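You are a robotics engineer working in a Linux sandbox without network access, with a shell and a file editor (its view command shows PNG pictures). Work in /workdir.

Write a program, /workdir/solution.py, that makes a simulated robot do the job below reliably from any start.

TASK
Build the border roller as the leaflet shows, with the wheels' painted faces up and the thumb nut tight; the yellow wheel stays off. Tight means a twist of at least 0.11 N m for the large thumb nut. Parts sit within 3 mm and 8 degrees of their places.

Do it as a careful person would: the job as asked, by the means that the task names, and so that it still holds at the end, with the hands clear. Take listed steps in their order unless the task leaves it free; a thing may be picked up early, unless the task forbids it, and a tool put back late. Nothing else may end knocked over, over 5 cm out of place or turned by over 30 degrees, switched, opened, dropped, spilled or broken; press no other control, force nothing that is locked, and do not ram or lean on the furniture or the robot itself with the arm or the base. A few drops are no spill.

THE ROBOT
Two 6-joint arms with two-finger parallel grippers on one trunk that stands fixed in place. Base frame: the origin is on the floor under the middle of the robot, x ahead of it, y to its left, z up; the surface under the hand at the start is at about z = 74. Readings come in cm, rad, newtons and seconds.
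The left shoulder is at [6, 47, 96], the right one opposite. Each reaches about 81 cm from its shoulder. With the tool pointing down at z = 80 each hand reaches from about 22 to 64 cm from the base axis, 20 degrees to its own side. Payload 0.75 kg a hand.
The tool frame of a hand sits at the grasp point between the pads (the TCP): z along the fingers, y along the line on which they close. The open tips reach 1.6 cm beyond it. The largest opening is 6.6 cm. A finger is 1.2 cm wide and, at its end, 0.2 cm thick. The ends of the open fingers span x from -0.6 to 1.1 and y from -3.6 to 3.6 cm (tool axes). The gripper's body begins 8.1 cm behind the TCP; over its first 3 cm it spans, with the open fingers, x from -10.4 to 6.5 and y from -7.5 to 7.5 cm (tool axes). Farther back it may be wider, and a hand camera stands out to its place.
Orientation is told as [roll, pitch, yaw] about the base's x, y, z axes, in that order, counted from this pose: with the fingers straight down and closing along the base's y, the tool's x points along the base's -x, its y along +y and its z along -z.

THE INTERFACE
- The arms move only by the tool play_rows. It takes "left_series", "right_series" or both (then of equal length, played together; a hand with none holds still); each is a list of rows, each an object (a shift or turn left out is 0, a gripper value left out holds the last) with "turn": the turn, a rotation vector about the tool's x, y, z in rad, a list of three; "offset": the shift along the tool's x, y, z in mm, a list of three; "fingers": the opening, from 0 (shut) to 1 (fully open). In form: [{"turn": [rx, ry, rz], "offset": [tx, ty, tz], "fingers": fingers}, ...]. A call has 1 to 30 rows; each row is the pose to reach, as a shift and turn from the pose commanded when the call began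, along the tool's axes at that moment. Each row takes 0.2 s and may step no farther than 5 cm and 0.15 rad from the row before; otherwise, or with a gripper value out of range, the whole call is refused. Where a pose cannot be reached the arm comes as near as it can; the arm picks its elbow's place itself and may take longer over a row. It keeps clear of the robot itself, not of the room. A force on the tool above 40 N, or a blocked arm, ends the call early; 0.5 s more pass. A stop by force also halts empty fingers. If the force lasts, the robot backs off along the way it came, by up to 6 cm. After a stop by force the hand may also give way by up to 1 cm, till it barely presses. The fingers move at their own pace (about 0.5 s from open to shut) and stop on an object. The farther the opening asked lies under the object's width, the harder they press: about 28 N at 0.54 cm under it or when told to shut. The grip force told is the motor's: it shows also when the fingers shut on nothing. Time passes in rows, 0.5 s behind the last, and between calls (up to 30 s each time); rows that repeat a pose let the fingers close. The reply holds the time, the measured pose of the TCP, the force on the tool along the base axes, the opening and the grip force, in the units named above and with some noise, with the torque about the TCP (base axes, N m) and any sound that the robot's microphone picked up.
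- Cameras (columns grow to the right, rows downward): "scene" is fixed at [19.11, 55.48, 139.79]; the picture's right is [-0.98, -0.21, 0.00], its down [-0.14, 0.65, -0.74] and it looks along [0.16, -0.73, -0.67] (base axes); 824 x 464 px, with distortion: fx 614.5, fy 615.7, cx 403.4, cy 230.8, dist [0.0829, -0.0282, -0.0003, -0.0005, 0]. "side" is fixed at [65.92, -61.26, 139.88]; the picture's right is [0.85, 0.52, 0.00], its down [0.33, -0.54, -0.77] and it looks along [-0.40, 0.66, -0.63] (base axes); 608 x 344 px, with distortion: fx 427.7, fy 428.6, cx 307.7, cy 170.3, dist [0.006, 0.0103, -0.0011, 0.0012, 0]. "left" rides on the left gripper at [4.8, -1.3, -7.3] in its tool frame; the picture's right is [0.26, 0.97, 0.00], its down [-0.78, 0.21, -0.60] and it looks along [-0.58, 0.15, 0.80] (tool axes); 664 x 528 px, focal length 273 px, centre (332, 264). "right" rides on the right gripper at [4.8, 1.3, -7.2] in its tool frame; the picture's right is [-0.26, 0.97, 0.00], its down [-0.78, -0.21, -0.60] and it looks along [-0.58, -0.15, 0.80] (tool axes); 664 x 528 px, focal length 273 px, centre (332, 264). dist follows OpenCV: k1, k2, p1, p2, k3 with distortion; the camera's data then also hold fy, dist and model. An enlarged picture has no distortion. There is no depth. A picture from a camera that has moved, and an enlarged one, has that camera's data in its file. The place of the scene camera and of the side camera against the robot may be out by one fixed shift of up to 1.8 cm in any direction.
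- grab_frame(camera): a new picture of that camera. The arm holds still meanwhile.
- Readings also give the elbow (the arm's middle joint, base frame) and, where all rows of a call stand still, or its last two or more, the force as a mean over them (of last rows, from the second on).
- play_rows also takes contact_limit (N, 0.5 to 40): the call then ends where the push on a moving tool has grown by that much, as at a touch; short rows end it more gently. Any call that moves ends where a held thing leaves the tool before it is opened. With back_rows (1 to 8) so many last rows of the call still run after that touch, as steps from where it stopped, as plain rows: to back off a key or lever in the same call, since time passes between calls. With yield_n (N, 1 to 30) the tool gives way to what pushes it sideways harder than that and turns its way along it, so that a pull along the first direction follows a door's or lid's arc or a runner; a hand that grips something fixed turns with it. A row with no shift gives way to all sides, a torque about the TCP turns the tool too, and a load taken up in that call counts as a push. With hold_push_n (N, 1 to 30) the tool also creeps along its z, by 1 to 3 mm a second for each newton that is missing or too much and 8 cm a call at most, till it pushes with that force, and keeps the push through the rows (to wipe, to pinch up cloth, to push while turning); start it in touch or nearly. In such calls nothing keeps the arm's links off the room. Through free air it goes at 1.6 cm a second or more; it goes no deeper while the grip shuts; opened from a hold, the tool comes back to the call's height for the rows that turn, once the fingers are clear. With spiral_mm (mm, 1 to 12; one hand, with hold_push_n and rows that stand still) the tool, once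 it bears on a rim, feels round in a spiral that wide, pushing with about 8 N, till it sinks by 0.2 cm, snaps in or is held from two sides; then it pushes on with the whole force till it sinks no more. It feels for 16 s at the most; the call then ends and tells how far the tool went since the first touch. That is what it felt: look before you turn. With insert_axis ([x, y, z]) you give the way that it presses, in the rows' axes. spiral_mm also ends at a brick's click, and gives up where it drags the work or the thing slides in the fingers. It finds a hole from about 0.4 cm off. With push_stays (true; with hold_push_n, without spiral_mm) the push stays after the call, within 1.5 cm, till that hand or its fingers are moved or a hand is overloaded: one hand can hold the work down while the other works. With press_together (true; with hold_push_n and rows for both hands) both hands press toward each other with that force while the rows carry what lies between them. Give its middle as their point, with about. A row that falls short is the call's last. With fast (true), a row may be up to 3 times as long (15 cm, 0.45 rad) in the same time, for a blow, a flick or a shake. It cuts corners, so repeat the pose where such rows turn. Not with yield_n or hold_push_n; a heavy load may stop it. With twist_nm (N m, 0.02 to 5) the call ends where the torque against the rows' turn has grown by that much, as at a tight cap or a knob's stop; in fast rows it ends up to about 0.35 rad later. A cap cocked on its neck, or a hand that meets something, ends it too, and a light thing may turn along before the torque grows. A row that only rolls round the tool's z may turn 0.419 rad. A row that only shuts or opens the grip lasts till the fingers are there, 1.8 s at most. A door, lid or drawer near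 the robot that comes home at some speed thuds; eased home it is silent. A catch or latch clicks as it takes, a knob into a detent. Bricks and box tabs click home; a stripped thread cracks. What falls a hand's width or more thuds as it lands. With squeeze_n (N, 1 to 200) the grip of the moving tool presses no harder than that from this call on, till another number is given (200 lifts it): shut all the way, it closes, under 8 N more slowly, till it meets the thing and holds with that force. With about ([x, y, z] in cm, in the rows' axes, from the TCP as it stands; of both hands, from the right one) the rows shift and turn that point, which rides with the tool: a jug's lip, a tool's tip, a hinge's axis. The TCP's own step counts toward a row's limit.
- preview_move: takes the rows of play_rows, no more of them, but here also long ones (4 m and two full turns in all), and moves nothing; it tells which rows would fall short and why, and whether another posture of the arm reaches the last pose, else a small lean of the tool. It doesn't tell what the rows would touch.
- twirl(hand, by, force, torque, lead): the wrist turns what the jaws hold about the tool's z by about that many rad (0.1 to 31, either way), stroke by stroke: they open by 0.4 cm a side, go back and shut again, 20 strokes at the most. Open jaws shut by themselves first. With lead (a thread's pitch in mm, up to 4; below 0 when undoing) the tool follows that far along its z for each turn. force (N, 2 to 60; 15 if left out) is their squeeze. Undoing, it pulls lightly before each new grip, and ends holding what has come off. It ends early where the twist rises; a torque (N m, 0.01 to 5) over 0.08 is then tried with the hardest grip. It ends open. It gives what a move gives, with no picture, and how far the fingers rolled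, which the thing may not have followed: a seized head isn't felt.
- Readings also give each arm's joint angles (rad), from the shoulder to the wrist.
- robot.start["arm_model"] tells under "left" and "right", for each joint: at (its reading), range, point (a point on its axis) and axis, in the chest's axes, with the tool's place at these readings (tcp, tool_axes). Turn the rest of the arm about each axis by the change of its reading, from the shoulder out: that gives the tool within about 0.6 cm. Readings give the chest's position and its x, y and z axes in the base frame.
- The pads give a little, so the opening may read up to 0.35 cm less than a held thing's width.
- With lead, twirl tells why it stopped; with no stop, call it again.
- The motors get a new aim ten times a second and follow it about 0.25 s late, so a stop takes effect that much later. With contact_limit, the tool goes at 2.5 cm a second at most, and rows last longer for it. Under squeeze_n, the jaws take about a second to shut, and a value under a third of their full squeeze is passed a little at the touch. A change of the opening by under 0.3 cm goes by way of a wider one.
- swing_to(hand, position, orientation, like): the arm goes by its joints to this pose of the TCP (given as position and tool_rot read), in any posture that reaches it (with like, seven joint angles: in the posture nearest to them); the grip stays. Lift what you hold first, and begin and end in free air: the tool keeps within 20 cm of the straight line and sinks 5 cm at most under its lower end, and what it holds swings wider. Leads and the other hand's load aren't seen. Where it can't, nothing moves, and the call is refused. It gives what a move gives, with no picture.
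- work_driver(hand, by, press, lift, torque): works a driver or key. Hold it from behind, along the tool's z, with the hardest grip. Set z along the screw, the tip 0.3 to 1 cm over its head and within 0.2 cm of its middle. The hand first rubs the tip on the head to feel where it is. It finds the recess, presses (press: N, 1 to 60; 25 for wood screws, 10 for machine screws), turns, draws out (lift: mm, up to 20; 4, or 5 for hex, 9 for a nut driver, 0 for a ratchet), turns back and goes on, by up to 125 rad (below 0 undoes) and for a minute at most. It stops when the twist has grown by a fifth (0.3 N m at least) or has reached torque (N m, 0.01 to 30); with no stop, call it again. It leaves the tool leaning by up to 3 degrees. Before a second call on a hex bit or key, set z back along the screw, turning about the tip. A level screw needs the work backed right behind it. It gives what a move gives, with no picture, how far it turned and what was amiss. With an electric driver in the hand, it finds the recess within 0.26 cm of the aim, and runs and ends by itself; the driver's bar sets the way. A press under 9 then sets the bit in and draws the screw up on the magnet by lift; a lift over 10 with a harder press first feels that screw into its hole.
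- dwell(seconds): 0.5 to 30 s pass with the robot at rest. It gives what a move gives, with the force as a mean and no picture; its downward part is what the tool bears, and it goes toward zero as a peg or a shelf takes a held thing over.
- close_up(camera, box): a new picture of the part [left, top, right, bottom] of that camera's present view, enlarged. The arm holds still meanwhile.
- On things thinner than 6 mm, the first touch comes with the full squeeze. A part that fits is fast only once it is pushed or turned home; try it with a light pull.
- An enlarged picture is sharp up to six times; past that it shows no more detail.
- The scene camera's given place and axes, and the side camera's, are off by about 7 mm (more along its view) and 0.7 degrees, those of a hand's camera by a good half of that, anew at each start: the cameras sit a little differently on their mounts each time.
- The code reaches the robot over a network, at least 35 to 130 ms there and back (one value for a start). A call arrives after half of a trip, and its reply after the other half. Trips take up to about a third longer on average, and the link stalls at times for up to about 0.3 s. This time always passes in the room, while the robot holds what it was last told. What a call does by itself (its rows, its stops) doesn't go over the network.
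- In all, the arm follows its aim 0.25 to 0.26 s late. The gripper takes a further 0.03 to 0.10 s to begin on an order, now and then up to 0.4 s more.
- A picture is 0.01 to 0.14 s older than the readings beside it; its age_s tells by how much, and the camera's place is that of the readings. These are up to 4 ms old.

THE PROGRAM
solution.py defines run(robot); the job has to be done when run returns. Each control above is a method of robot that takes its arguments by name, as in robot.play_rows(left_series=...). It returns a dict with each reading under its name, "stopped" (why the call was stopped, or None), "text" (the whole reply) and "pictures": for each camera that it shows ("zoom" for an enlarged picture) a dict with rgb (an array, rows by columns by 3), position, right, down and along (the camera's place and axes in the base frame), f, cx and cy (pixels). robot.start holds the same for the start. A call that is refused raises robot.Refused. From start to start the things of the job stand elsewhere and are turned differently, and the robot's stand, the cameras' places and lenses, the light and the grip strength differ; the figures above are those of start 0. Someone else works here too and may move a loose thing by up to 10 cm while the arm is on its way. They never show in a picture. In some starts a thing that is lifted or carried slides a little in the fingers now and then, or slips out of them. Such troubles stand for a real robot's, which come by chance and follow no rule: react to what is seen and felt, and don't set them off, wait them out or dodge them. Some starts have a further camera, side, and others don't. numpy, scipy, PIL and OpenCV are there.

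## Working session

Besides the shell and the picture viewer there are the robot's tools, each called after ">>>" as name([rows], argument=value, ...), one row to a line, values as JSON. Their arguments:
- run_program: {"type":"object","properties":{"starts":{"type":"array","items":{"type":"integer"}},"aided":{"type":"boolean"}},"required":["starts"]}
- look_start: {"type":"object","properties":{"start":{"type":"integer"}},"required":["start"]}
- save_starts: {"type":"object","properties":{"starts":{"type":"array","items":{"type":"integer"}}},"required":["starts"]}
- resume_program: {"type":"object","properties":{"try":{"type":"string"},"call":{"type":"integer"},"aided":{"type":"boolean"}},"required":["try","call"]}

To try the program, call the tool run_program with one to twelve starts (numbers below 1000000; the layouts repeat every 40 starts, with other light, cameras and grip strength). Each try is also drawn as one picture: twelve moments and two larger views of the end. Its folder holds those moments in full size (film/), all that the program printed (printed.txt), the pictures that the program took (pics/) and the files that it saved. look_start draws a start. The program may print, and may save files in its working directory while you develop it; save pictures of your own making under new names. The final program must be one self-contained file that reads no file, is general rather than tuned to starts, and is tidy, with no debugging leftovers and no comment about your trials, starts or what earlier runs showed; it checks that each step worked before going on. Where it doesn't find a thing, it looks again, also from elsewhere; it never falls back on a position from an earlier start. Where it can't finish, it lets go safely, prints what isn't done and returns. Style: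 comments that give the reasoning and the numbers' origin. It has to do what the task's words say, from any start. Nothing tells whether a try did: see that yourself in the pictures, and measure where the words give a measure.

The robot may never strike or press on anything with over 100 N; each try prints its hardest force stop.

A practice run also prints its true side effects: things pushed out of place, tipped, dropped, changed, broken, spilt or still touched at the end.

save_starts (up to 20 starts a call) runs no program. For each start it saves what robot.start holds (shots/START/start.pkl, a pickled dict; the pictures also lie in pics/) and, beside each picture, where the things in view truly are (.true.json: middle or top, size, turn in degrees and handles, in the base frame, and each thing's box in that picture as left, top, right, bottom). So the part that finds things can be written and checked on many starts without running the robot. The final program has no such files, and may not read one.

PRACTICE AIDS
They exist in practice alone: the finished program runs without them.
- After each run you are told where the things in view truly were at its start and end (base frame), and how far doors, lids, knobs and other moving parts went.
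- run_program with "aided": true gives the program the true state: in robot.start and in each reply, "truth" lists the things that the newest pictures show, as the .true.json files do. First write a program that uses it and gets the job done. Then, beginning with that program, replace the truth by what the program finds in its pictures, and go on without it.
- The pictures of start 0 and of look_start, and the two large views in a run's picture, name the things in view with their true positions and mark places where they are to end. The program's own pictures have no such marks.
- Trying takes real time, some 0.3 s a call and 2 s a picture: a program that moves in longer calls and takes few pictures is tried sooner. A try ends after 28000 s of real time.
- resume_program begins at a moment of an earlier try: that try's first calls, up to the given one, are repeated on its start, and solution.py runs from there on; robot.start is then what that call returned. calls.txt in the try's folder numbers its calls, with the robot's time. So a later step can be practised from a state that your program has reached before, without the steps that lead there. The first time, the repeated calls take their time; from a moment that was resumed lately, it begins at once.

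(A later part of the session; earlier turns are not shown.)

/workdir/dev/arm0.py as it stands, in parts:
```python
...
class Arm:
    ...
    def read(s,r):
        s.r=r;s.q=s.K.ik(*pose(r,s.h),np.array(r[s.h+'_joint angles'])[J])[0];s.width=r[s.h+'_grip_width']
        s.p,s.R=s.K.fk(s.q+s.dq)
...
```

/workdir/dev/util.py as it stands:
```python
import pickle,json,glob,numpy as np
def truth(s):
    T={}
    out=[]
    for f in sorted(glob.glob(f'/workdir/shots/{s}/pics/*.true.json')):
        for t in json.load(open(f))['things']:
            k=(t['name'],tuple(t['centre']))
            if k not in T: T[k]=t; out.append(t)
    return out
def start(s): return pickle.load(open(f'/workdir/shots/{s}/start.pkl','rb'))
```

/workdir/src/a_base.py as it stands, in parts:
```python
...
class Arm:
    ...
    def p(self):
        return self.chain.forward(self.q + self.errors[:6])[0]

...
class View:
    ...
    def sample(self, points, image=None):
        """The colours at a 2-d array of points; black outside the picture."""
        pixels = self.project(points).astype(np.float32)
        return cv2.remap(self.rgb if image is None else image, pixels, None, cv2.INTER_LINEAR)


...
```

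>>> run_program(starts=[3,4,9,13,18,22,27,31,33,35,36,37])

```text
start 3: the program ran to its end; ended at 53 s after 34 calls; force stops 0; side effects: none; picture: runs/009_start3/film.png
truly, at the start (base frame, cm): roller handle middle [43.5, 19.3, 79.1], turned -175.0 degrees; black spacer middle [27.2, -18.1, 74.4], turned 67.0 degrees; blue wave wheel middle [47.7, 31.4, 74.8], turned 147.0 degrees; black spacer middle [49.4, 12.4, 74.4], turned 4.0 degrees; green tree wheel middle [26.3, -3.1, 74.8], turned -132.0 degrees; black spacer middle [24.3, -13.9, 74.4], turned -179.0 degrees; red hill wheel middle [27.0, 16.9, 74.8], turned 138.0 degrees; large thumb nut middle [48.4, 5.2, 74.7], turned -89.0 degrees; yellow road wheel middle [45.7, -2.0, 74.8], turned -129.0 degrees; red globe segment middle [30.6, -25.3, 79.9], turned -90.0 degrees; blue globe segment middle [22.4, -25.3, 79.9], turned -90.0 degrees; green globe segment middle [38.8, -25.3, 79.9], turned -90.0 degrees; drying board middle [34.7, -25.0, 74.9], turned -90.0 degrees; purple globe segment middle [47.0, -25.3, 79.9], turned -90.0 degrees; model hut middle [38.8, 52.8, 75.3], turned 180.0 degrees; leaflet middle [68.7, 5.7, 87.3], turned -85.0 degrees
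truly, at the end (base frame, cm): roller handle middle [43.5, 19.3, 79.1], turned -175.0 degrees; black spacer middle [27.2, -18.1, 74.4], turned 67.0 degrees; blue wave wheel middle [47.7, 31.4, 74.8], turned 147.0 degrees; black spacer middle [49.4, 12.4, 74.4], turned 4.0 degrees; green tree wheel middle [26.3, -3.1, 74.8], turned -132.0 degrees; black spacer middle [24.3, -13.9, 74.4], turned -179.0 degrees; red hill wheel middle [27.0, 16.9, 74.8], turned 138.0 degrees; large thumb nut middle [48.4, 5.2, 74.7], turned -89.0 degrees; red globe segment middle [30.6, -25.3, 79.9], turned -90.0 degrees; blue globe segment middle [22.4, -25.3, 79.9], turned -90.0 degrees; green globe segment middle [38.8, -25.3, 79.9], turned -90.0 degrees; globe pillar middle [38.2, -35.5, 84.0], turned 180.0 degrees; south cap middle [24.7, -38.0, 79.3], turned -90.0 degrees; drying board middle [34.7, -25.0, 74.9], turned -90.0 degrees; purple globe segment middle [47.0, -25.3, 79.9], turned -90.0 degrees; weighted globe foot middle [34.7, -50.0, 75.7], turned -90.0 degrees

start 4: the program ran to its end; ended at 54 s after 34 calls; force stops 0; side effects: none; picture: runs/009_start4/film.png
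truly, at the start (base frame, cm): roller handle middle [40.5, -11.7, 79.1], turned -167.0 degrees; black spacer middle [33.1, 15.0, 74.4], turned -75.0 degrees; blue wave wheel middle [46.2, 11.4, 74.8], turned -49.0 degrees; black spacer middle [35.7, 4.6, 74.4], turned 93.0 degrees; green tree wheel middle [35.7, -27.4, 74.8], turned 41.0 degrees; black spacer middle [49.3, -21.2, 74.4], turned -173.0 degrees; red hill wheel middle [39.4, -0.7, 74.8], turned 0.0 degrees; large thumb nut middle [34.6, -19.2, 74.7], turned 150.0 degrees; blue globe segment middle [32.4, -40.3, 79.9], turned -90.0 degrees; red globe segment middle [40.6, -40.3, 79.9], turned -90.0 degrees; green globe segment middle [48.8, -40.3, 79.9], turned -90.0 degrees; yellow road wheel middle [55.7, -17.0, 74.8], turned -129.0 degrees; drying board middle [44.7, -40.0, 74.9], turned -90.0 degrees; purple globe segment middle [57.0, -40.3, 79.9], turned -90.0 degrees; leaflet middle [72.1, -7.0, 87.3], turned -94.0 degrees; globe pillar middle [48.2, -50.5, 84.0], turned 180.0 degrees
truly, at the end (base frame, cm): roller handle middle [40.5, -11.7, 79.1], turned -167.0 degrees; black spacer middle [33.1, 15.0, 74.4], turned -75.0 degrees; blue wave wheel middle [46.2, 11.4, 74.8], turned -49.0 degrees; black spacer middle [35.7, 4.6, 74.4], turned 93.0 degrees; green tree wheel middle [35.7, -27.4, 74.8], turned 41.0 degrees; black spacer middle [49.3, -21.2, 74.4], turned -173.0 degrees; red hill wheel middle [39.4, -0.7, 74.8], turned 0.0 degrees; large thumb nut middle [34.6, -19.2, 74.7], turned 150.0 degrees; blue globe segment middle [32.4, -40.3, 79.9], turned -90.0 degrees; red globe segment middle [40.6, -40.3, 79.9], turned -90.0 degrees; green globe segment middle [48.8, -40.3,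 79.9], turned -90.0 degrees; drying board middle [44.7, -40.0, 74.9], turned -90.0 degrees; model hut middle [48.8, 37.8, 75.3], turned 180.0 degrees; south cap middle [34.7, -53.0, 79.3], turned -90.0 degrees; long sand layer middle [44.0, 47.4, 74.5], turned -90.0 degrees; lighthouse tower middle [50.8, 43.4, 76.2], turned -175.0 degrees

start 9: the program ran to its end; ended at 53 s after 34 calls; force stops 0; side effects: none; picture: runs/009_start9/film.png
truly, at the start (base frame, cm): roller handle middle [49.2, 12.1, 79.1], turned 178.0 degrees; black spacer middle [35.4, 14.7, 74.4], turned 26.0 degrees; blue wave wheel middle [45.5, 20.2, 74.8], turned 68.0 degrees; black spacer middle [36.2, 35.5, 74.4], turned 174.0 degrees; green tree wheel middle [53.6, -11.2, 74.8], turned 166.0 degrees; black spacer middle [61.8, 19.6, 74.4], turned 36.0 degrees; red hill wheel middle [59.6, 27.5, 74.8], turned -44.0 degrees; large thumb nut middle [34.9, 21.9, 74.7], turned -29.0 degrees; blue globe segment middle [37.4, -20.3, 79.9], turned -90.0 degrees; red globe segment middle [45.6, -20.3, 79.9], turned -90.0 degrees; green globe segment middle [53.8, -20.3, 79.9], turned -90.0 degrees; drying board middle [49.7, -20.0, 74.9], turned -90.0 degrees; south cap middle [39.7, -33.0, 79.3], turned -90.0 degrees; purple globe segment middle [62.0, -20.3, 79.9], turned -90.0 degrees; globe pillar middle [53.2, -30.5, 84.0], turned -180.0 degrees; yellow road wheel middle [60.7, 3.0, 74.8], turned -129.0 degrees
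truly, at the end (base frame, cm): roller handle middle [49.2, 12.1, 79.1], turned 178.0 degrees; black spacer middle [35.4, 14.7, 74.4], turned 26.0 degrees; blue wave wheel middle [45.5, 20.2, 74.8], turned 68.0 degrees; black spacer middle [36.2, 35.5, 74.4], turned 174.0 degrees; green tree wheel middle [53.6, -11.2, 74.8], turned 166.0 degrees; black spacer middle [61.8, 19.6, 74.4], turned 36.0 degrees; red hill wheel middle [59.6, 27.5, 74.8], turned -44.0 degrees; large thumb nut middle [34.9, 21.9, 74.7], turned -29.0 degrees; blue globe segment middle [37.4, -20.3, 79.9], turned -90.0 degrees; south cap middle [39.7, -33.0, 79.3], turned -90.0 degrees; red globe segment middle [45.6, -20.3, 79.9], turned -90.0 degrees; globe pillar middle [53.2, -30.5, 84.0], turned -180.0 degrees; green globe segment middle [53.8, -20.3, 79.9], turned -90.0 degrees; drying board middle [49.7, -20.0, 74.9], turned -90.0 degrees; weighted globe foot middle [49.7, -45.0, 75.7], turned -90.0 degrees

start 13: the program ran to its end; ended at 53 s after 34 calls; force stops 0; side effects: none; picture: runs/009_start13/film.png
truly, at the start (base frame, cm): roller handle middle [34.0, 2.8, 79.1], turned -10.0 degrees; black spacer middle [45.6, 12.8, 74.4], turned 86.0 degrees; blue wave wheel middle [55.6, 20.0, 74.8], turned 88.0 degrees; black spacer middle [33.7, 15.3, 74.4], turned -63.0 degrees; green tree wheel middle [28.5, -9.5, 74.8], turned -134.0 degrees; black spacer middle [34.8, -20.9, 74.4], turned 2.0 degrees; red hill wheel middle [48.8, 2.5, 74.8], turned 107.0 degrees; large thumb nut middle [29.3, 21.2, 74.7], turned -20.0 degrees; red globe segment middle [35.6, -30.3, 79.9], turned -90.0 degrees; blue globe segment middle [27.4, -30.3, 79.9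], turned -90.0 degrees; green globe segment middle [43.8, -30.3, 79.9], turned -90.0 degrees; drying board middle [39.7, -30.0, 74.9], turned -90.0 degrees; yellow road wheel middle [50.7, -7.0, 74.8], turned -129.0 degrees; purple globe segment middle [52.0, -30.3, 79.9], turned -90.0 degrees; globe pillar middle [43.2, -40.5, 84.0], turned 180.0 degrees; model hut middle [43.8, 47.8, 75.3], turned 180.0 degrees
truly, at the end (base frame, cm): roller handle middle [34.0, 2.8, 79.1], turned -10.0 degrees; black spacer middle [45.6, 12.8, 74.4], turned 86.0 degrees; blue wave wheel middle [55.6, 20.0, 74.8], turned 88.0 degrees; black spacer middle [33.7, 15.3, 74.4], turned -63.0 degrees; green tree wheel middle [28.5, -9.5, 74.8], turned -134.0 degrees; black spacer middle [34.8, -20.9, 74.4], turned 2.0 degrees; red hill wheel middle [48.8, 2.5, 74.8], turned 107.0 degrees; large thumb nut middle [29.3, 21.2, 74.7], turned -20.0 degrees; blue globe segment middle [27.4, -30.3, 79.9], turned -90.0 degrees; red globe segment middle [35.6, -30.3, 79.9], turned -90.0 degrees; green globe segment middle [43.8, -30.3, 79.9], turned -90.0 degrees; south cap middle [29.7, -43.0, 79.3], turned -90.0 degrees; drying board middle [39.7, -30.0, 74.9], turned -90.0 degrees; globe pillar middle [43.2, -40.5, 84.0], turned 180.0 degrees; purple globe segment middle [52.0, -30.3, 79.9], turned -90.0 degrees; model hut middle [43.8, 47.8, 75.3], turned 180.0 degrees

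start 18: the program ran to its end; ended at 51 s after 34 calls; force stops 0; side effects: none; picture: runs/009_start18/film.png
truly, at the start (base frame, cm): roller handle middle [28.1, -5.2, 79.1], turned -165.0 degrees; black spacer middle [19.9, -19.0, 74.4], turned 49.0 degrees; blue wave wheel middle [45.9, -2.6, 74.8], turned 7.0 degrees; black spacer middle [29.0, -20.7, 74.4], turned 43.0 degrees; green tree wheel middle [35.1, 7.0, 74.8], turned -101.0 degrees; black spacer middle [29.2, -26.5, 74.4], turned 48.0 degrees; red hill wheel middle [46.9, 13.6, 74.8], turned -53.0 degrees; large thumb nut middle [35.5, 13.6, 74.7], turned -74.0 degrees; yellow road wheel middle [45.7, -12.0, 74.8], turned -129.0 degrees; red globe segment middle [30.6, -35.3, 79.9], turned -90.0 degrees; green globe segment middle [38.8, -35.3, 79.9], turned -90.0 degrees; blue globe segment middle [22.4, -35.3, 79.9], turned -90.0 degrees; purple globe segment middle [47.0, -35.3, 79.9], turned -90.0 degrees; drying board middle [34.7, -35.0, 74.9], turned -90.0 degrees; model hut middle [38.8, 42.8, 75.3], turned 180.0 degrees; leaflet middle [66.6, -6.6, 87.3], turned -100.0 degrees
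truly, at the end (base frame, cm): roller handle middle [28.1, -5.2, 79.1], turned -165.0 degrees; black spacer middle [19.9, -19.0, 74.4], turned 49.0 degrees; blue wave wheel middle [45.9, -2.6, 74.8], turned 7.0 degrees; black spacer middle [29.0, -20.7, 74.4], turned 43.0 degrees; green tree wheel middle [35.1, 7.0, 74.8], turned -101.0 degrees; black spacer middle [29.2, -26.5, 74.4], turned 48.0 degrees; red hill wheel middle [46.9, 13.6, 74.8], turned -53.0 degrees; large thumb nut middle [35.5, 13.6, 74.7], turned -74.0 degrees; red globe segment middle [30.6, -35.3, 79.9], turned -90.0 degrees; blue globe segment middle [22.4, -35.3, 79.9], turned -90.0 degrees; green globe segment middle [38.8, -35.3, 79.9], turned -90.0 degrees; drying board middle [34.7, -35.0, 74.9], turned -90.0 degrees; purple globe segment middle [47.0, -35.3, 79.9], turned -90.0 degrees; globe pillar middle [38.2, -45.5, 84.0], turned 180.0 degrees; south cap middle [24.7, -48.0, 79.3], turned -90.0 degrees; long sand layer middle [34.0, 52.4, 74.5], turned -90.0 degrees

start 22: the program ran to its end; ended at 52 s after 34 calls; force stops 0; side effects: none; picture: runs/009_start22/film.png
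truly, at the start (base frame, cm): roller handle middle [31.5, -4.5, 79.1], turned -155.0 degrees; black spacer middle [20.8, 12.8, 74.4], turned 71.0 degrees; blue wave wheel middle [48.0, -1.3, 74.8], turned -34.0 degrees; black spacer middle [45.0, 18.4, 74.4], turned 16.0 degrees; green tree wheel middle [27.7, -16.2, 74.8], turned -46.0 degrees; black spacer middle [38.2, 7.0, 74.4], turned -110.0 degrees; red hill wheel middle [27.8, 8.5, 74.8], turned 33.0 degrees; large thumb nut middle [31.3, 17.8, 74.7], turned -45.0 degrees; green globe segment middle [38.8, -35.3, 79.9], turned -90.0 degrees; purple globe segment middle [47.0, -35.3, 79.9], turned -90.0 degrees; red globe segment middle [30.6, -35.3, 79.9], turned -90.0 degrees; drying board middle [34.7, -35.0, 74.9], turned -90.0 degrees; yellow road wheel middle [45.7, -12.0, 74.8], turned -129.0 degrees; blue globe segment middle [22.4, -35.3, 79.9], turned -90.0 degrees; globe pillar middle [38.2, -45.5, 84.0], turned -180.0 degrees; leaflet middle [64.8, -5.7, 87.3], turned -93.0 degrees
truly, at the end (base frame, cm): roller handle middle [31.5, -4.5, 79.1], turned -155.0 degrees; black spacer middle [20.8, 12.8, 74.4], turned 71.0 degrees; blue wave wheel middle [48.0, -1.3, 74.8], turned -34.0 degrees; black spacer middle [45.0, 18.4, 74.4], turned 16.0 degrees; green tree wheel middle [27.7, -16.2, 74.8], turned -46.0 degrees; black spacer middle [38.2, 7.0, 74.4], turned -110.0 degrees; red hill wheel middle [27.8, 8.5, 74.8], turned 33.0 degrees; large thumb nut middle [31.3, 17.8, 74.7], turned -45.0 degrees; red globe segment middle [30.6, -35.3, 79.9], turned -90.0 degrees; blue globe segment middle [22.4, -35.3, 79.9], turned -90.0 degrees; green globe segment middle [38.8, -35.3, 79.9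], turned -90.0 degrees; drying board middle [34.7, -35.0, 74.9], turned -90.0 degrees; purple globe segment middle [47.0, -35.3, 79.9], turned -90.0 degrees; globe pillar middle [38.2, -45.5, 84.0], turned -180.0 degrees; south cap middle [24.7, -48.0, 79.3], turned -90.0 degrees; model hut middle [38.8, 42.8, 75.3], turned 180.0 degrees

start 27: the program ran to its end; ended at 53 s after 34 calls; force stops 0; side effects: none; picture: runs/009_start27/film.png
truly, at the start (base frame, cm): roller handle middle [34.4, 12.0, 79.1], turned 89.0 degrees; black spacer middle [48.0, 2.3, 74.4], turned -62.0 degrees; blue wave wheel middle [36.3, -9.2, 74.8], turned 105.0 degrees; black spacer middle [40.8, 3.8, 74.4], turned -116.0 degrees; green tree wheel middle [27.7, -17.2, 74.8], turned 149.0 degrees; black spacer middle [26.8, -10.3, 74.4], turned 71.0 degrees; red hill wheel middle [24.3, 13.3, 74.8], turned -45.0 degrees; large thumb nut middle [18.8, -9.9, 74.7], turned -130.0 degrees; yellow road wheel middle [45.7, -12.0, 74.8], turned -129.0 degrees; red globe segment middle [30.6, -35.3, 79.9], turned -90.0 degrees; green globe segment middle [38.8, -35.3, 79.9], turned -90.0 degrees; blue globe segment middle [22.4, -35.3, 79.9], turned -90.0 degrees; purple globe segment middle [47.0, -35.3, 79.9], turned -90.0 degrees; leaflet middle [64.2, -4.6, 87.3], turned -86.0 degrees; drying board middle [34.7, -35.0, 74.9], turned -90.0 degrees; globe pillar middle [38.2, -45.5, 84.0], turned -180.0 degrees
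truly, at the end (base frame, cm): roller handle middle [34.4, 12.0, 79.1], turned 89.0 degrees; black spacer middle [48.0, 2.3, 74.4], turned -62.0 degrees; blue wave wheel middle [36.3, -9.2, 74.8], turned 105.0 degrees; black spacer middle [40.8, 3.8, 74.4], turned -116.0 degrees; green tree wheel middle [27.7, -17.2, 74.8], turned 149.0 degrees; black spacer middle [26.8, -10.3, 74.4], turned 71.0 degrees; red hill wheel middle [24.3, 13.3, 74.8], turned -45.0 degrees; large thumb nut middle [18.8, -9.9, 74.7], turned -130.0 degrees; red globe segment middle [30.6, -35.3, 79.9], turned -90.0 degrees; blue globe segment middle [22.4, -35.3, 79.9], turned -90.0 degrees; green globe segment middle [38.8, -35.3, 79.9], turned -90.0 degrees; drying board middle [34.7, -35.0, 74.9], turned -90.0 degrees; purple globe segment middle [47.0, -35.3, 79.9], turned -90.0 degrees; globe pillar middle [38.2, -45.5, 84.0], turned -180.0 degrees; south cap middle [24.7, -48.0, 79.3], turned -90.0 degrees; lighthouse tower middle [40.8, 48.4, 76.2], turned -175.0 degrees

start 31: the program ran to its end; ended at 54 s after 34 calls; force stops 0; side effects: none; picture: runs/009_start31/film.png
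truly, at the start (base frame, cm): roller handle middle [33.3, -10.1, 79.1], turned -101.0 degrees; black spacer middle [24.9, 6.3, 74.4], turned -46.0 degrees; blue wave wheel middle [25.0, 16.9, 74.8], turned -131.0 degrees; black spacer middle [20.9, -1.6, 74.4], turned 3.0 degrees; green tree wheel middle [47.4, 13.6, 74.8], turned 15.0 degrees; black spacer middle [48.0, -17.8, 74.4], turned 86.0 degrees; red hill wheel middle [36.2, 24.7, 74.8], turned 6.0 degrees; large thumb nut middle [49.9, 4.1, 74.7], turned 125.0 degrees; yellow road wheel middle [45.7, -7.0, 74.8], turned -129.0 degrees; red globe segment middle [30.6, -30.3, 79.9], turned -90.0 degrees; green globe segment middle [38.8, -30.3, 79.9], turned -90.0 degrees; model hut middle [38.8, 47.8, 75.3], turned 180.0 degrees; blue globe segment middle [22.4, -30.3, 79.9], turned -90.0 degrees; purple globe segment middle [47.0, -30.3, 79.9], turned -90.0 degrees; drying board middle [34.7, -30.0, 74.9], turned -90.0 degrees; lighthouse tower middle [40.8, 53.4, 76.2], turned -175.0 degrees
truly, at the end (base frame, cm): roller handle middle [33.3, -10.1, 79.1], turned -101.0 degrees; black spacer middle [24.9, 6.3, 74.4], turned -46.0 degrees; blue wave wheel middle [25.0, 16.9, 74.8], turned -131.0 degrees; black spacer middle [20.9, -1.6, 74.4], turned 3.0 degrees; green tree wheel middle [47.4, 13.6, 74.8], turned 15.0 degrees; black spacer middle [48.0, -17.8, 74.4], turned 86.0 degrees; red hill wheel middle [36.2, 24.7, 74.8], turned 6.0 degrees; large thumb nut middle [49.9, 4.1, 74.7], turned 125.0 degrees; red globe segment middle [30.6, -30.3, 79.9], turned -90.0 degrees; blue globe segment middle [22.4, -30.3, 79.9], turned -90.0 degrees; green globe segment middle [38.8, -30.3, 79.9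], turned -90.0 degrees; globe pillar middle [38.2, -40.5, 84.0], turned -180.0 degrees; drying board middle [34.7, -30.0, 74.9], turned -90.0 degrees; south cap middle [24.7, -43.0, 79.3], turned -90.0 degrees; purple globe segment middle [47.0, -30.3, 79.9], turned -90.0 degrees; model hut middle [38.8, 47.8, 75.3], turned 180.0 degrees

start 33: the program ran to its end; ended at 53 s after 34 calls; force stops 0; side effects: none; picture: runs/009_start33/film.png
truly, at the start (base frame, cm): roller handle middle [42.7, 0.7, 79.1], turned -91.0 degrees; black spacer middle [51.3, -17.1, 74.4], turned 41.0 degrees; blue wave wheel middle [56.6, 19.9, 74.8], turned -91.0 degrees; black spacer middle [62.6, -8.3, 74.4], turned 41.0 degrees; green tree wheel middle [43.0, -20.5, 74.8], turned 169.0 degrees; black spacer middle [37.4, -8.8, 74.4], turned -107.0 degrees; red hill wheel middle [46.4, 18.2, 74.8], turned -17.0 degrees; large thumb nut middle [34.7, -2.6, 74.7], turned -99.0 degrees; blue globe segment middle [32.4, -30.3, 79.9], turned -90.0 degrees; red globe segment middle [40.6, -30.3, 79.9], turned -90.0 degrees; green globe segment middle [48.8, -30.3, 79.9], turned -90.0 degrees; yellow road wheel middle [55.7, -7.0, 74.8], turned -129.0 degrees; drying board middle [44.7, -30.0, 74.9], turned -90.0 degrees; purple globe segment middle [57.0, -30.3, 79.9], turned -90.0 degrees; globe pillar middle [48.2, -40.5, 84.0], turned -180.0 degrees; south cap middle [34.7, -43.0, 79.3], turned -90.0 degrees
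truly, at the end (base frame, cm): roller handle middle [42.7, 0.7, 79.1], turned -91.0 degrees; black spacer middle [51.3, -17.1, 74.4], turned 41.0 degrees; blue wave wheel middle [56.6, 19.9, 74.8], turned -91.0 degrees; black spacer middle [62.6, -8.3, 74.4], turned 41.0 degrees; green tree wheel middle [43.0, -20.5, 74.8], turned 169.0 degrees; black spacer middle [37.4, -8.8, 74.4], turned -107.0 degrees; red hill wheel middle [46.4, 18.2, 74.8], turned -17.0 degrees; large thumb nut middle [34.7, -2.6, 74.7], turned -99.0 degrees; blue globe segment middle [32.4, -30.3, 79.9], turned -90.0 degrees; red globe segment middle [40.6, -30.3, 79.9], turned -90.0 degrees; south cap middle [34.7, -43.0, 79.3], turned -90.0 degrees; green globe segment middle [48.8, -30.3, 79.9], turned -90.0 degrees; drying board middle [44.7, -30.0, 74.9], turned -90.0 degrees; globe pillar middle [48.2, -40.5, 84.0], turned -180.0 degrees; purple globe segment middle [57.0, -30.3, 79.9], turned -90.0 degrees; model hut middle [48.8, 47.8, 75.3], turned 180.0 degrees

start 35: the program ran to its end; ended at 53 s after 34 calls; force stops 0; side effects: none; picture: runs/009_start35/film.png
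truly, at the start (base frame, cm): roller handle middle [58.8, 3.8, 79.1], turned 80.0 degrees; black spacer middle [37.0, -23.9, 74.4], turned -72.0 degrees; blue wave wheel middle [33.0, 3.6, 74.8], turned -156.0 degrees; black spacer middle [36.4, -13.9, 74.4], turned 64.0 degrees; green tree wheel middle [52.6, -28.1, 74.8], turned 166.0 degrees; black spacer middle [42.5, -26.2, 74.4], turned 64.0 degrees; red hill wheel middle [50.0, 1.4, 74.8], turned 146.0 degrees; large thumb nut middle [37.9, -30.8, 74.7], turned -105.0 degrees; blue globe segment middle [32.4, -40.3, 79.9], turned -90.0 degrees; red globe segment middle [40.6, -40.3, 79.9], turned -90.0 degrees; yellow road wheel middle [55.7, -17.0, 74.8], turned -129.0 degrees; green globe segment middle [48.8, -40.3, 79.9], turned -90.0 degrees; drying board middle [44.7, -40.0, 74.9], turned -90.0 degrees; model hut middle [48.8, 37.8, 75.3], turned 180.0 degrees; purple globe segment middle [57.0, -40.3, 79.9], turned -90.0 degrees
truly, at the end (base frame, cm): roller handle middle [58.8, 3.8, 79.1], turned 80.0 degrees; black spacer middle [37.0, -23.9, 74.4], turned -72.0 degrees; blue wave wheel middle [33.0, 3.6, 74.8], turned -156.0 degrees; black spacer middle [36.4, -13.9, 74.4], turned 64.0 degrees; green tree wheel middle [52.6, -28.1, 74.8], turned 166.0 degrees; black spacer middle [42.5, -26.2, 74.4], turned 64.0 degrees; red hill wheel middle [50.0, 1.4, 74.8], turned 146.0 degrees; large thumb nut middle [37.9, -30.8, 74.7], turned -105.0 degrees; blue globe segment middle [32.4, -40.3, 79.9], turned -90.0 degrees; red globe segment middle [40.6, -40.3, 79.9], turned -90.0 degrees; green globe segment middle [48.8, -40.3, 79.9], turned -90.0 degrees; drying board middle [44.7, -40.0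, 74.9], turned -90.0 degrees; model hut middle [48.8, 37.8, 75.3], turned 180.0 degrees; south cap middle [34.7, -53.0, 79.3], turned -90.0 degrees; long sand layer middle [44.0, 47.4, 74.5], turned -90.0 degrees; lighthouse tower middle [50.8, 43.4, 76.2], turned -175.0 degrees

start 36: the program ran to its end; ended at 50 s after 34 calls; force stops 0; side effects: none; picture: runs/009_start36/film.png
truly, at the start (base frame, cm): roller handle middle [31.1, -1.1, 79.1], turned -126.0 degrees; black spacer middle [19.7, -9.9, 74.4], turned -159.0 degrees; blue wave wheel middle [46.3, 2.3, 74.8], turned -11.0 degrees; black spacer middle [18.8, 15.1, 74.4], turned -141.0 degrees; green tree wheel middle [43.6, -16.5, 74.8], turned 20.0 degrees; black spacer middle [36.6, -18.2, 74.4], turned -44.0 degrees; red hill wheel middle [48.6, 15.8, 74.8], turned 159.0 degrees; large thumb nut middle [20.5, -21.5, 74.7], turned -48.0 degrees; red globe segment middle [30.6, -30.3, 79.9], turned -90.0 degrees; green globe segment middle [38.8, -30.3, 79.9], turned -90.0 degrees; blue globe segment middle [22.4, -30.3, 79.9], turned -90.0 degrees; yellow road wheel middle [45.7, -7.0, 74.8], turned -129.0 degrees; purple globe segment middle [47.0, -30.3, 79.9], turned -90.0 degrees; drying board middle [34.7, -30.0, 74.9], turned -90.0 degrees; globe pillar middle [38.2, -40.5, 84.0], turned -180.0 degrees; leaflet middle [68.6, -4.3, 87.3], turned -96.0 degrees
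truly, at the end (base frame, cm): roller handle middle [31.1, -1.1, 79.1], turned -126.0 degrees; black spacer middle [19.7, -9.9, 74.4], turned -159.0 degrees; blue wave wheel middle [46.3, 2.3, 74.8], turned -11.0 degrees; black spacer middle [18.8, 15.1, 74.4], turned -141.0 degrees; green tree wheel middle [43.6, -16.5, 74.8], turned 20.0 degrees; black spacer middle [36.6, -18.2, 74.4], turned -44.0 degrees; red hill wheel middle [48.6, 15.8, 74.8], turned 159.0 degrees; large thumb nut middle [20.5, -21.5, 74.7], turned -48.0 degrees; red globe segment middle [30.6, -30.3, 79.9], turned -90.0 degrees; blue globe segment middle [22.4, -30.3, 79.9], turned -90.0 degrees; green globe segment middle [38.8, -30.3, 79.9], turned -90.0 degrees; globe pillar middle [38.2, -40.5, 84.0], turned -180.0 degrees; drying board middle [34.7, -30.0, 74.9], turned -90.0 degrees; south cap middle [24.7, -43.0, 79.3], turned -90.0 degrees; purple globe segment middle [47.0, -30.3, 79.9], turned -90.0 degrees; model hut middle [38.8, 47.8, 75.3], turned 180.0 degrees

start 37: the program ran to its end; ended at 53 s after 34 calls; force stops 0; side effects: none; picture: runs/009_start37/film.png
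truly, at the start (base frame, cm): roller handle middle [46.3, 10.0, 79.1], turned -145.0 degrees; black spacer middle [59.9, 15.6, 74.4], turned 45.0 degrees; blue wave wheel middle [50.0, 22.9, 74.8], turned 72.0 degrees; black spacer middle [40.6, 27.5, 74.4], turned 100.0 degrees; green tree wheel middle [40.2, -5.3, 74.8], turned 74.0 degrees; black spacer middle [54.4, 28.9, 74.4], turned 170.0 degrees; red hill wheel middle [61.9, 31.5, 74.8], turned -35.0 degrees; large thumb nut middle [40.6, 21.0, 74.7], turned -109.0 degrees; blue globe segment middle [37.4, -20.3, 79.9], turned -90.0 degrees; red globe segment middle [45.6, -20.3, 79.9], turned -90.0 degrees; green globe segment middle [53.8, -20.3, 79.9], turned -90.0 degrees; drying board middle [49.7, -20.0, 74.9], turned -90.0 degrees; yellow road wheel middle [60.7, 3.0, 74.8], turned -129.0 degrees; south cap middle [39.7, -33.0, 79.3], turned -90.0 degrees; purple globe segment middle [62.0, -20.3, 79.9], turned -90.0 degrees; globe pillar middle [53.2, -30.5, 84.0], turned 180.0 degrees
truly, at the end (base frame, cm): roller handle middle [46.3, 10.0, 79.1], turned -145.0 degrees; black spacer middle [59.9, 15.6, 74.4], turned 45.0 degrees; blue wave wheel middle [50.0, 22.9, 74.8], turned 72.0 degrees; black spacer middle [40.6, 27.5, 74.4], turned 100.0 degrees; green tree wheel middle [40.2, -5.3, 74.8], turned 74.0 degrees; black spacer middle [54.4, 28.9, 74.4], turned 170.0 degrees; red hill wheel middle [61.9, 31.5, 74.8], turned -35.0 degrees; large thumb nut middle [40.6, 21.0, 74.7], turned -109.0 degrees; blue globe segment middle [37.4, -20.3, 79.9], turned -90.0 degrees; south cap middle [39.7, -33.0, 79.3], turned -90.0 degrees; red globe segment middle [45.6, -20.3, 79.9], turned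 -90.0 degrees; globe pillar middle [53.2, -30.5, 84.0], turned 180.0 degrees; green globe segment middle [53.8, -20.3, 79.9], turned -90.0 degrees; drying board middle [49.7, -20.0, 74.9], turned -90.0 degrees; weighted globe foot middle [49.7, -45.0, 75.7], turned -90.0 degrees; purple globe segment middle [62.0, -20.3, 79.9], turned -90.0 degrees
```

```bash
cd /workdir; cat runs/009_start*/printed.txt | head; ls runs/009_start3; python3 - <<'E'
import pickle,numpy as np
from PIL import Image
for s in (3,35):
    st,out=pickle.load(open(f'runs/009_start{s}/survey.pkl','rb'))
    ims=[np.asarray(Image.fromarray(p['rgb']).resize((400,318))) for _,_,p in out]
    ims+= [ims[0]*0]
    Image.fromarray(np.vstack([np.hstack(ims[i:i+5]) for i in (0,5,10)])).save(f'dev/sv{s}.png')
E
```

```text
calls.txt
film
film.png
pics
printed.txt
solution.py
survey.pkl
```

View /workdir/dev/sv3.png

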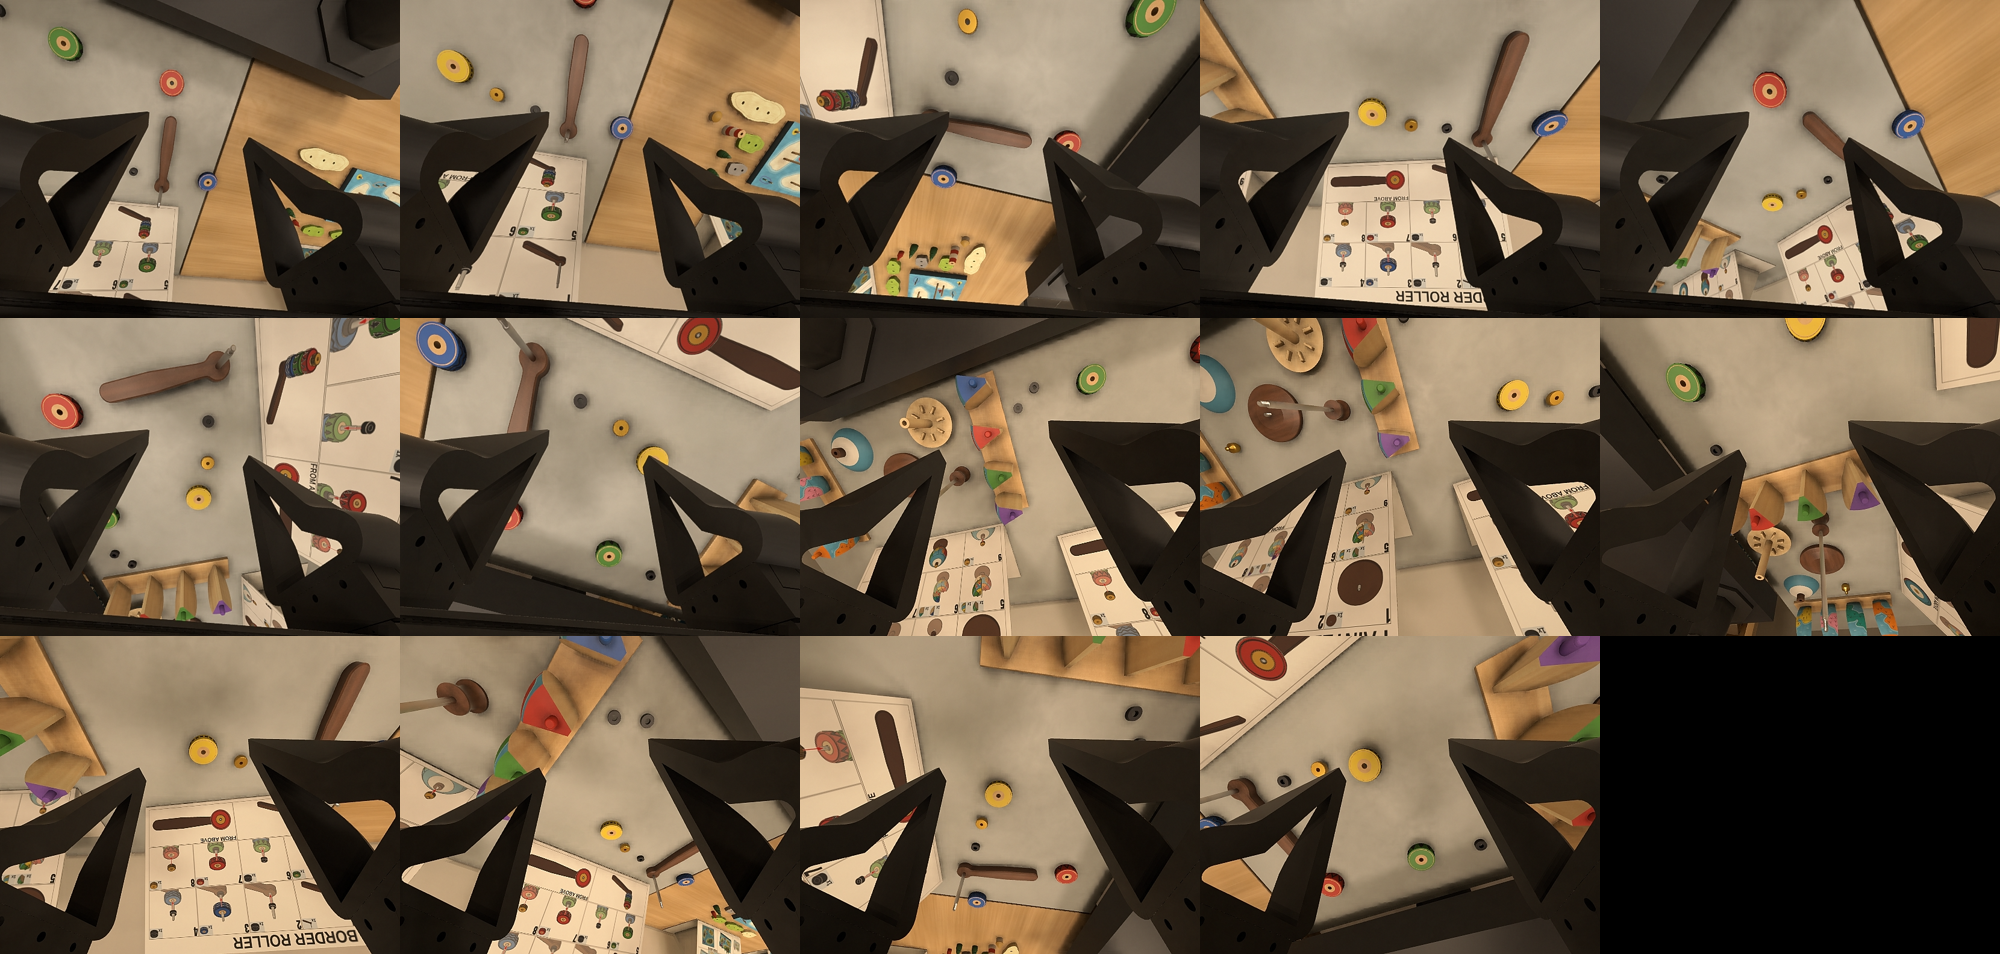

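```bash
cd /workdir; cat > dev/off.py <<'E'
"""offline harness: load the sources and a recorded survey"""
import sys,pickle,glob,numpy as np
sys.path.insert(0,'/workdir/dev')
from PIL import Image
from util import truth,start
np.set_printoptions(precision=2,suppress=True,linewidth=200)
def load_src(g,names):
    for n in names: exec(compile(open(f'/workdir/src/{n}.py').read(),n,'exec'),g)
class Fake:
    def __init__(s,st): s.start=st
def survey(g,s,run='009'):
    st,out=pickle.load(open(f'/workdir/runs/{run}_start{s}/survey.pkl','rb'))
    arms={h:g['Arm'](Fake(st),h) for h in('left','right')}
    views=[]
    for h,q,p in out:
        arms[h].q=q;views.append(g['View'](p,arms[h]))
    return arms,views
STARTS=[3,4,9,13,18,22,27,31,33,35,36,37]
def parts(s):
    T=truth(s%40);P={}
    for t in T:
        n=t['name'];k={'black spacer':'spacer','blue wave wheel':'blue','green tree wheel':'green','red hill wheel':'red','yellow road wheel':'yellow','large thumb nut':'nut','roller handle':'handle'}.get(n)
        if k: P.setdefault(k,[]).append(t)
    return P
def save(ims,cols,path='/workdir/dev/m.png'):
    ims=[np.clip(i,0,255).astype('u1') for i in ims]
    ims=[np.dstack([i]*3) if i.ndim==2 else i for i in ims]
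    h=max(i.shape[0] for i in ims);w=max(i.shape[1] for i in ims)
    ims=[np.pad(i,((0,h-i.shape[0]),(0,w-i.shape[1]),(0,0))) for i in ims]
    while len(ims)%cols: ims.append(ims[0]*0)
    Image.fromarray(np.vstack([np.hstack(ims[i:i+cols]) for i in range(0,len(ims),cols)])).save(path)
E
cat > dev/t2.py <<'E'
from off import *
load_src(globals(),['a_base'])
ims=[]
for s in STARTS:
    arms,views=survey(globals(),s)
    X,Y=np.meshgrid(np.arange(75,10,-.2),np.arange(45,-45,-.2),indexing='ij');G=np.dstack([X,Y,X*0+75])
    ims.append(views[6 if s%2 else 13].sample(G))
    print(s,[np.median(v.sample(G)[100:230,130:320].reshape(-1,3),0).astype(int).tolist() for v in (views[3],views[5],views[6],views[10],views[12],views[13])])
save(ims,4)
print(parts(3)['handle'])
E
cd dev; python3 t2.py
```

```text
3 [[168, 152, 128], [175, 160, 135], [173, 157, 133], [169, 148, 117], [177, 155, 125], [167, 146, 116]]
4 [[152, 142, 121], [155, 146, 125], [158, 148, 126], [164, 153, 134], [155, 147, 127], [143, 137, 119]]
9 [[164, 144, 122], [158, 138, 118], [163, 142, 120], [184, 171, 149], [185, 172, 151], [169, 158, 137]]
13 [[183, 170, 148], [184, 171, 150], [179, 166, 145], [170, 157, 129], [204, 190, 157], [173, 161, 133]]
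18 [[160, 151, 130], [162, 153, 132], [147, 137, 117], [158, 144, 118], [172, 156, 128], [155, 140, 111]]
22 [[204, 192, 166], [202, 190, 164], [221, 208, 179], [246, 189, 144], [254, 199, 153], [234, 180, 137]]
27 [[162, 149, 130], [181, 166, 145], [161, 148, 128], [159, 144, 120], [179, 161, 136], [170, 153, 128]]
31 [[151, 142, 126], [163, 153, 135], [168, 158, 140], [184, 167, 141], [196, 178, 151], [169, 153, 128]]
33 [[158, 144, 122], [164, 150, 127], [163, 149, 126], [134, 122, 103], [161, 147, 125], [147, 134, 113]]
35 [[197, 181, 154], [197, 184, 156], [193, 180, 152], [190, 176, 150], [200, 181, 154], [196, 181, 155]]
36 [[151, 143, 120], [167, 159, 134], [159, 150, 126], [140, 131, 111], [175, 163, 140], [153, 143, 120]]
37 [[164, 150, 127], [165, 150, 128], [164, 150, 127], [192, 176, 151], [177, 163, 140], [185, 168, 142]]
[{'name': 'roller handle', 'centre': [43.5, 19.3, 79.1], 'size': [19.7, 3.8, 10.3], 'yaw': -175.0, 'tilt': 0, 'foot_top_z': [74.0, 84.3], 'box': [199, 80, 226, 188]}]
```

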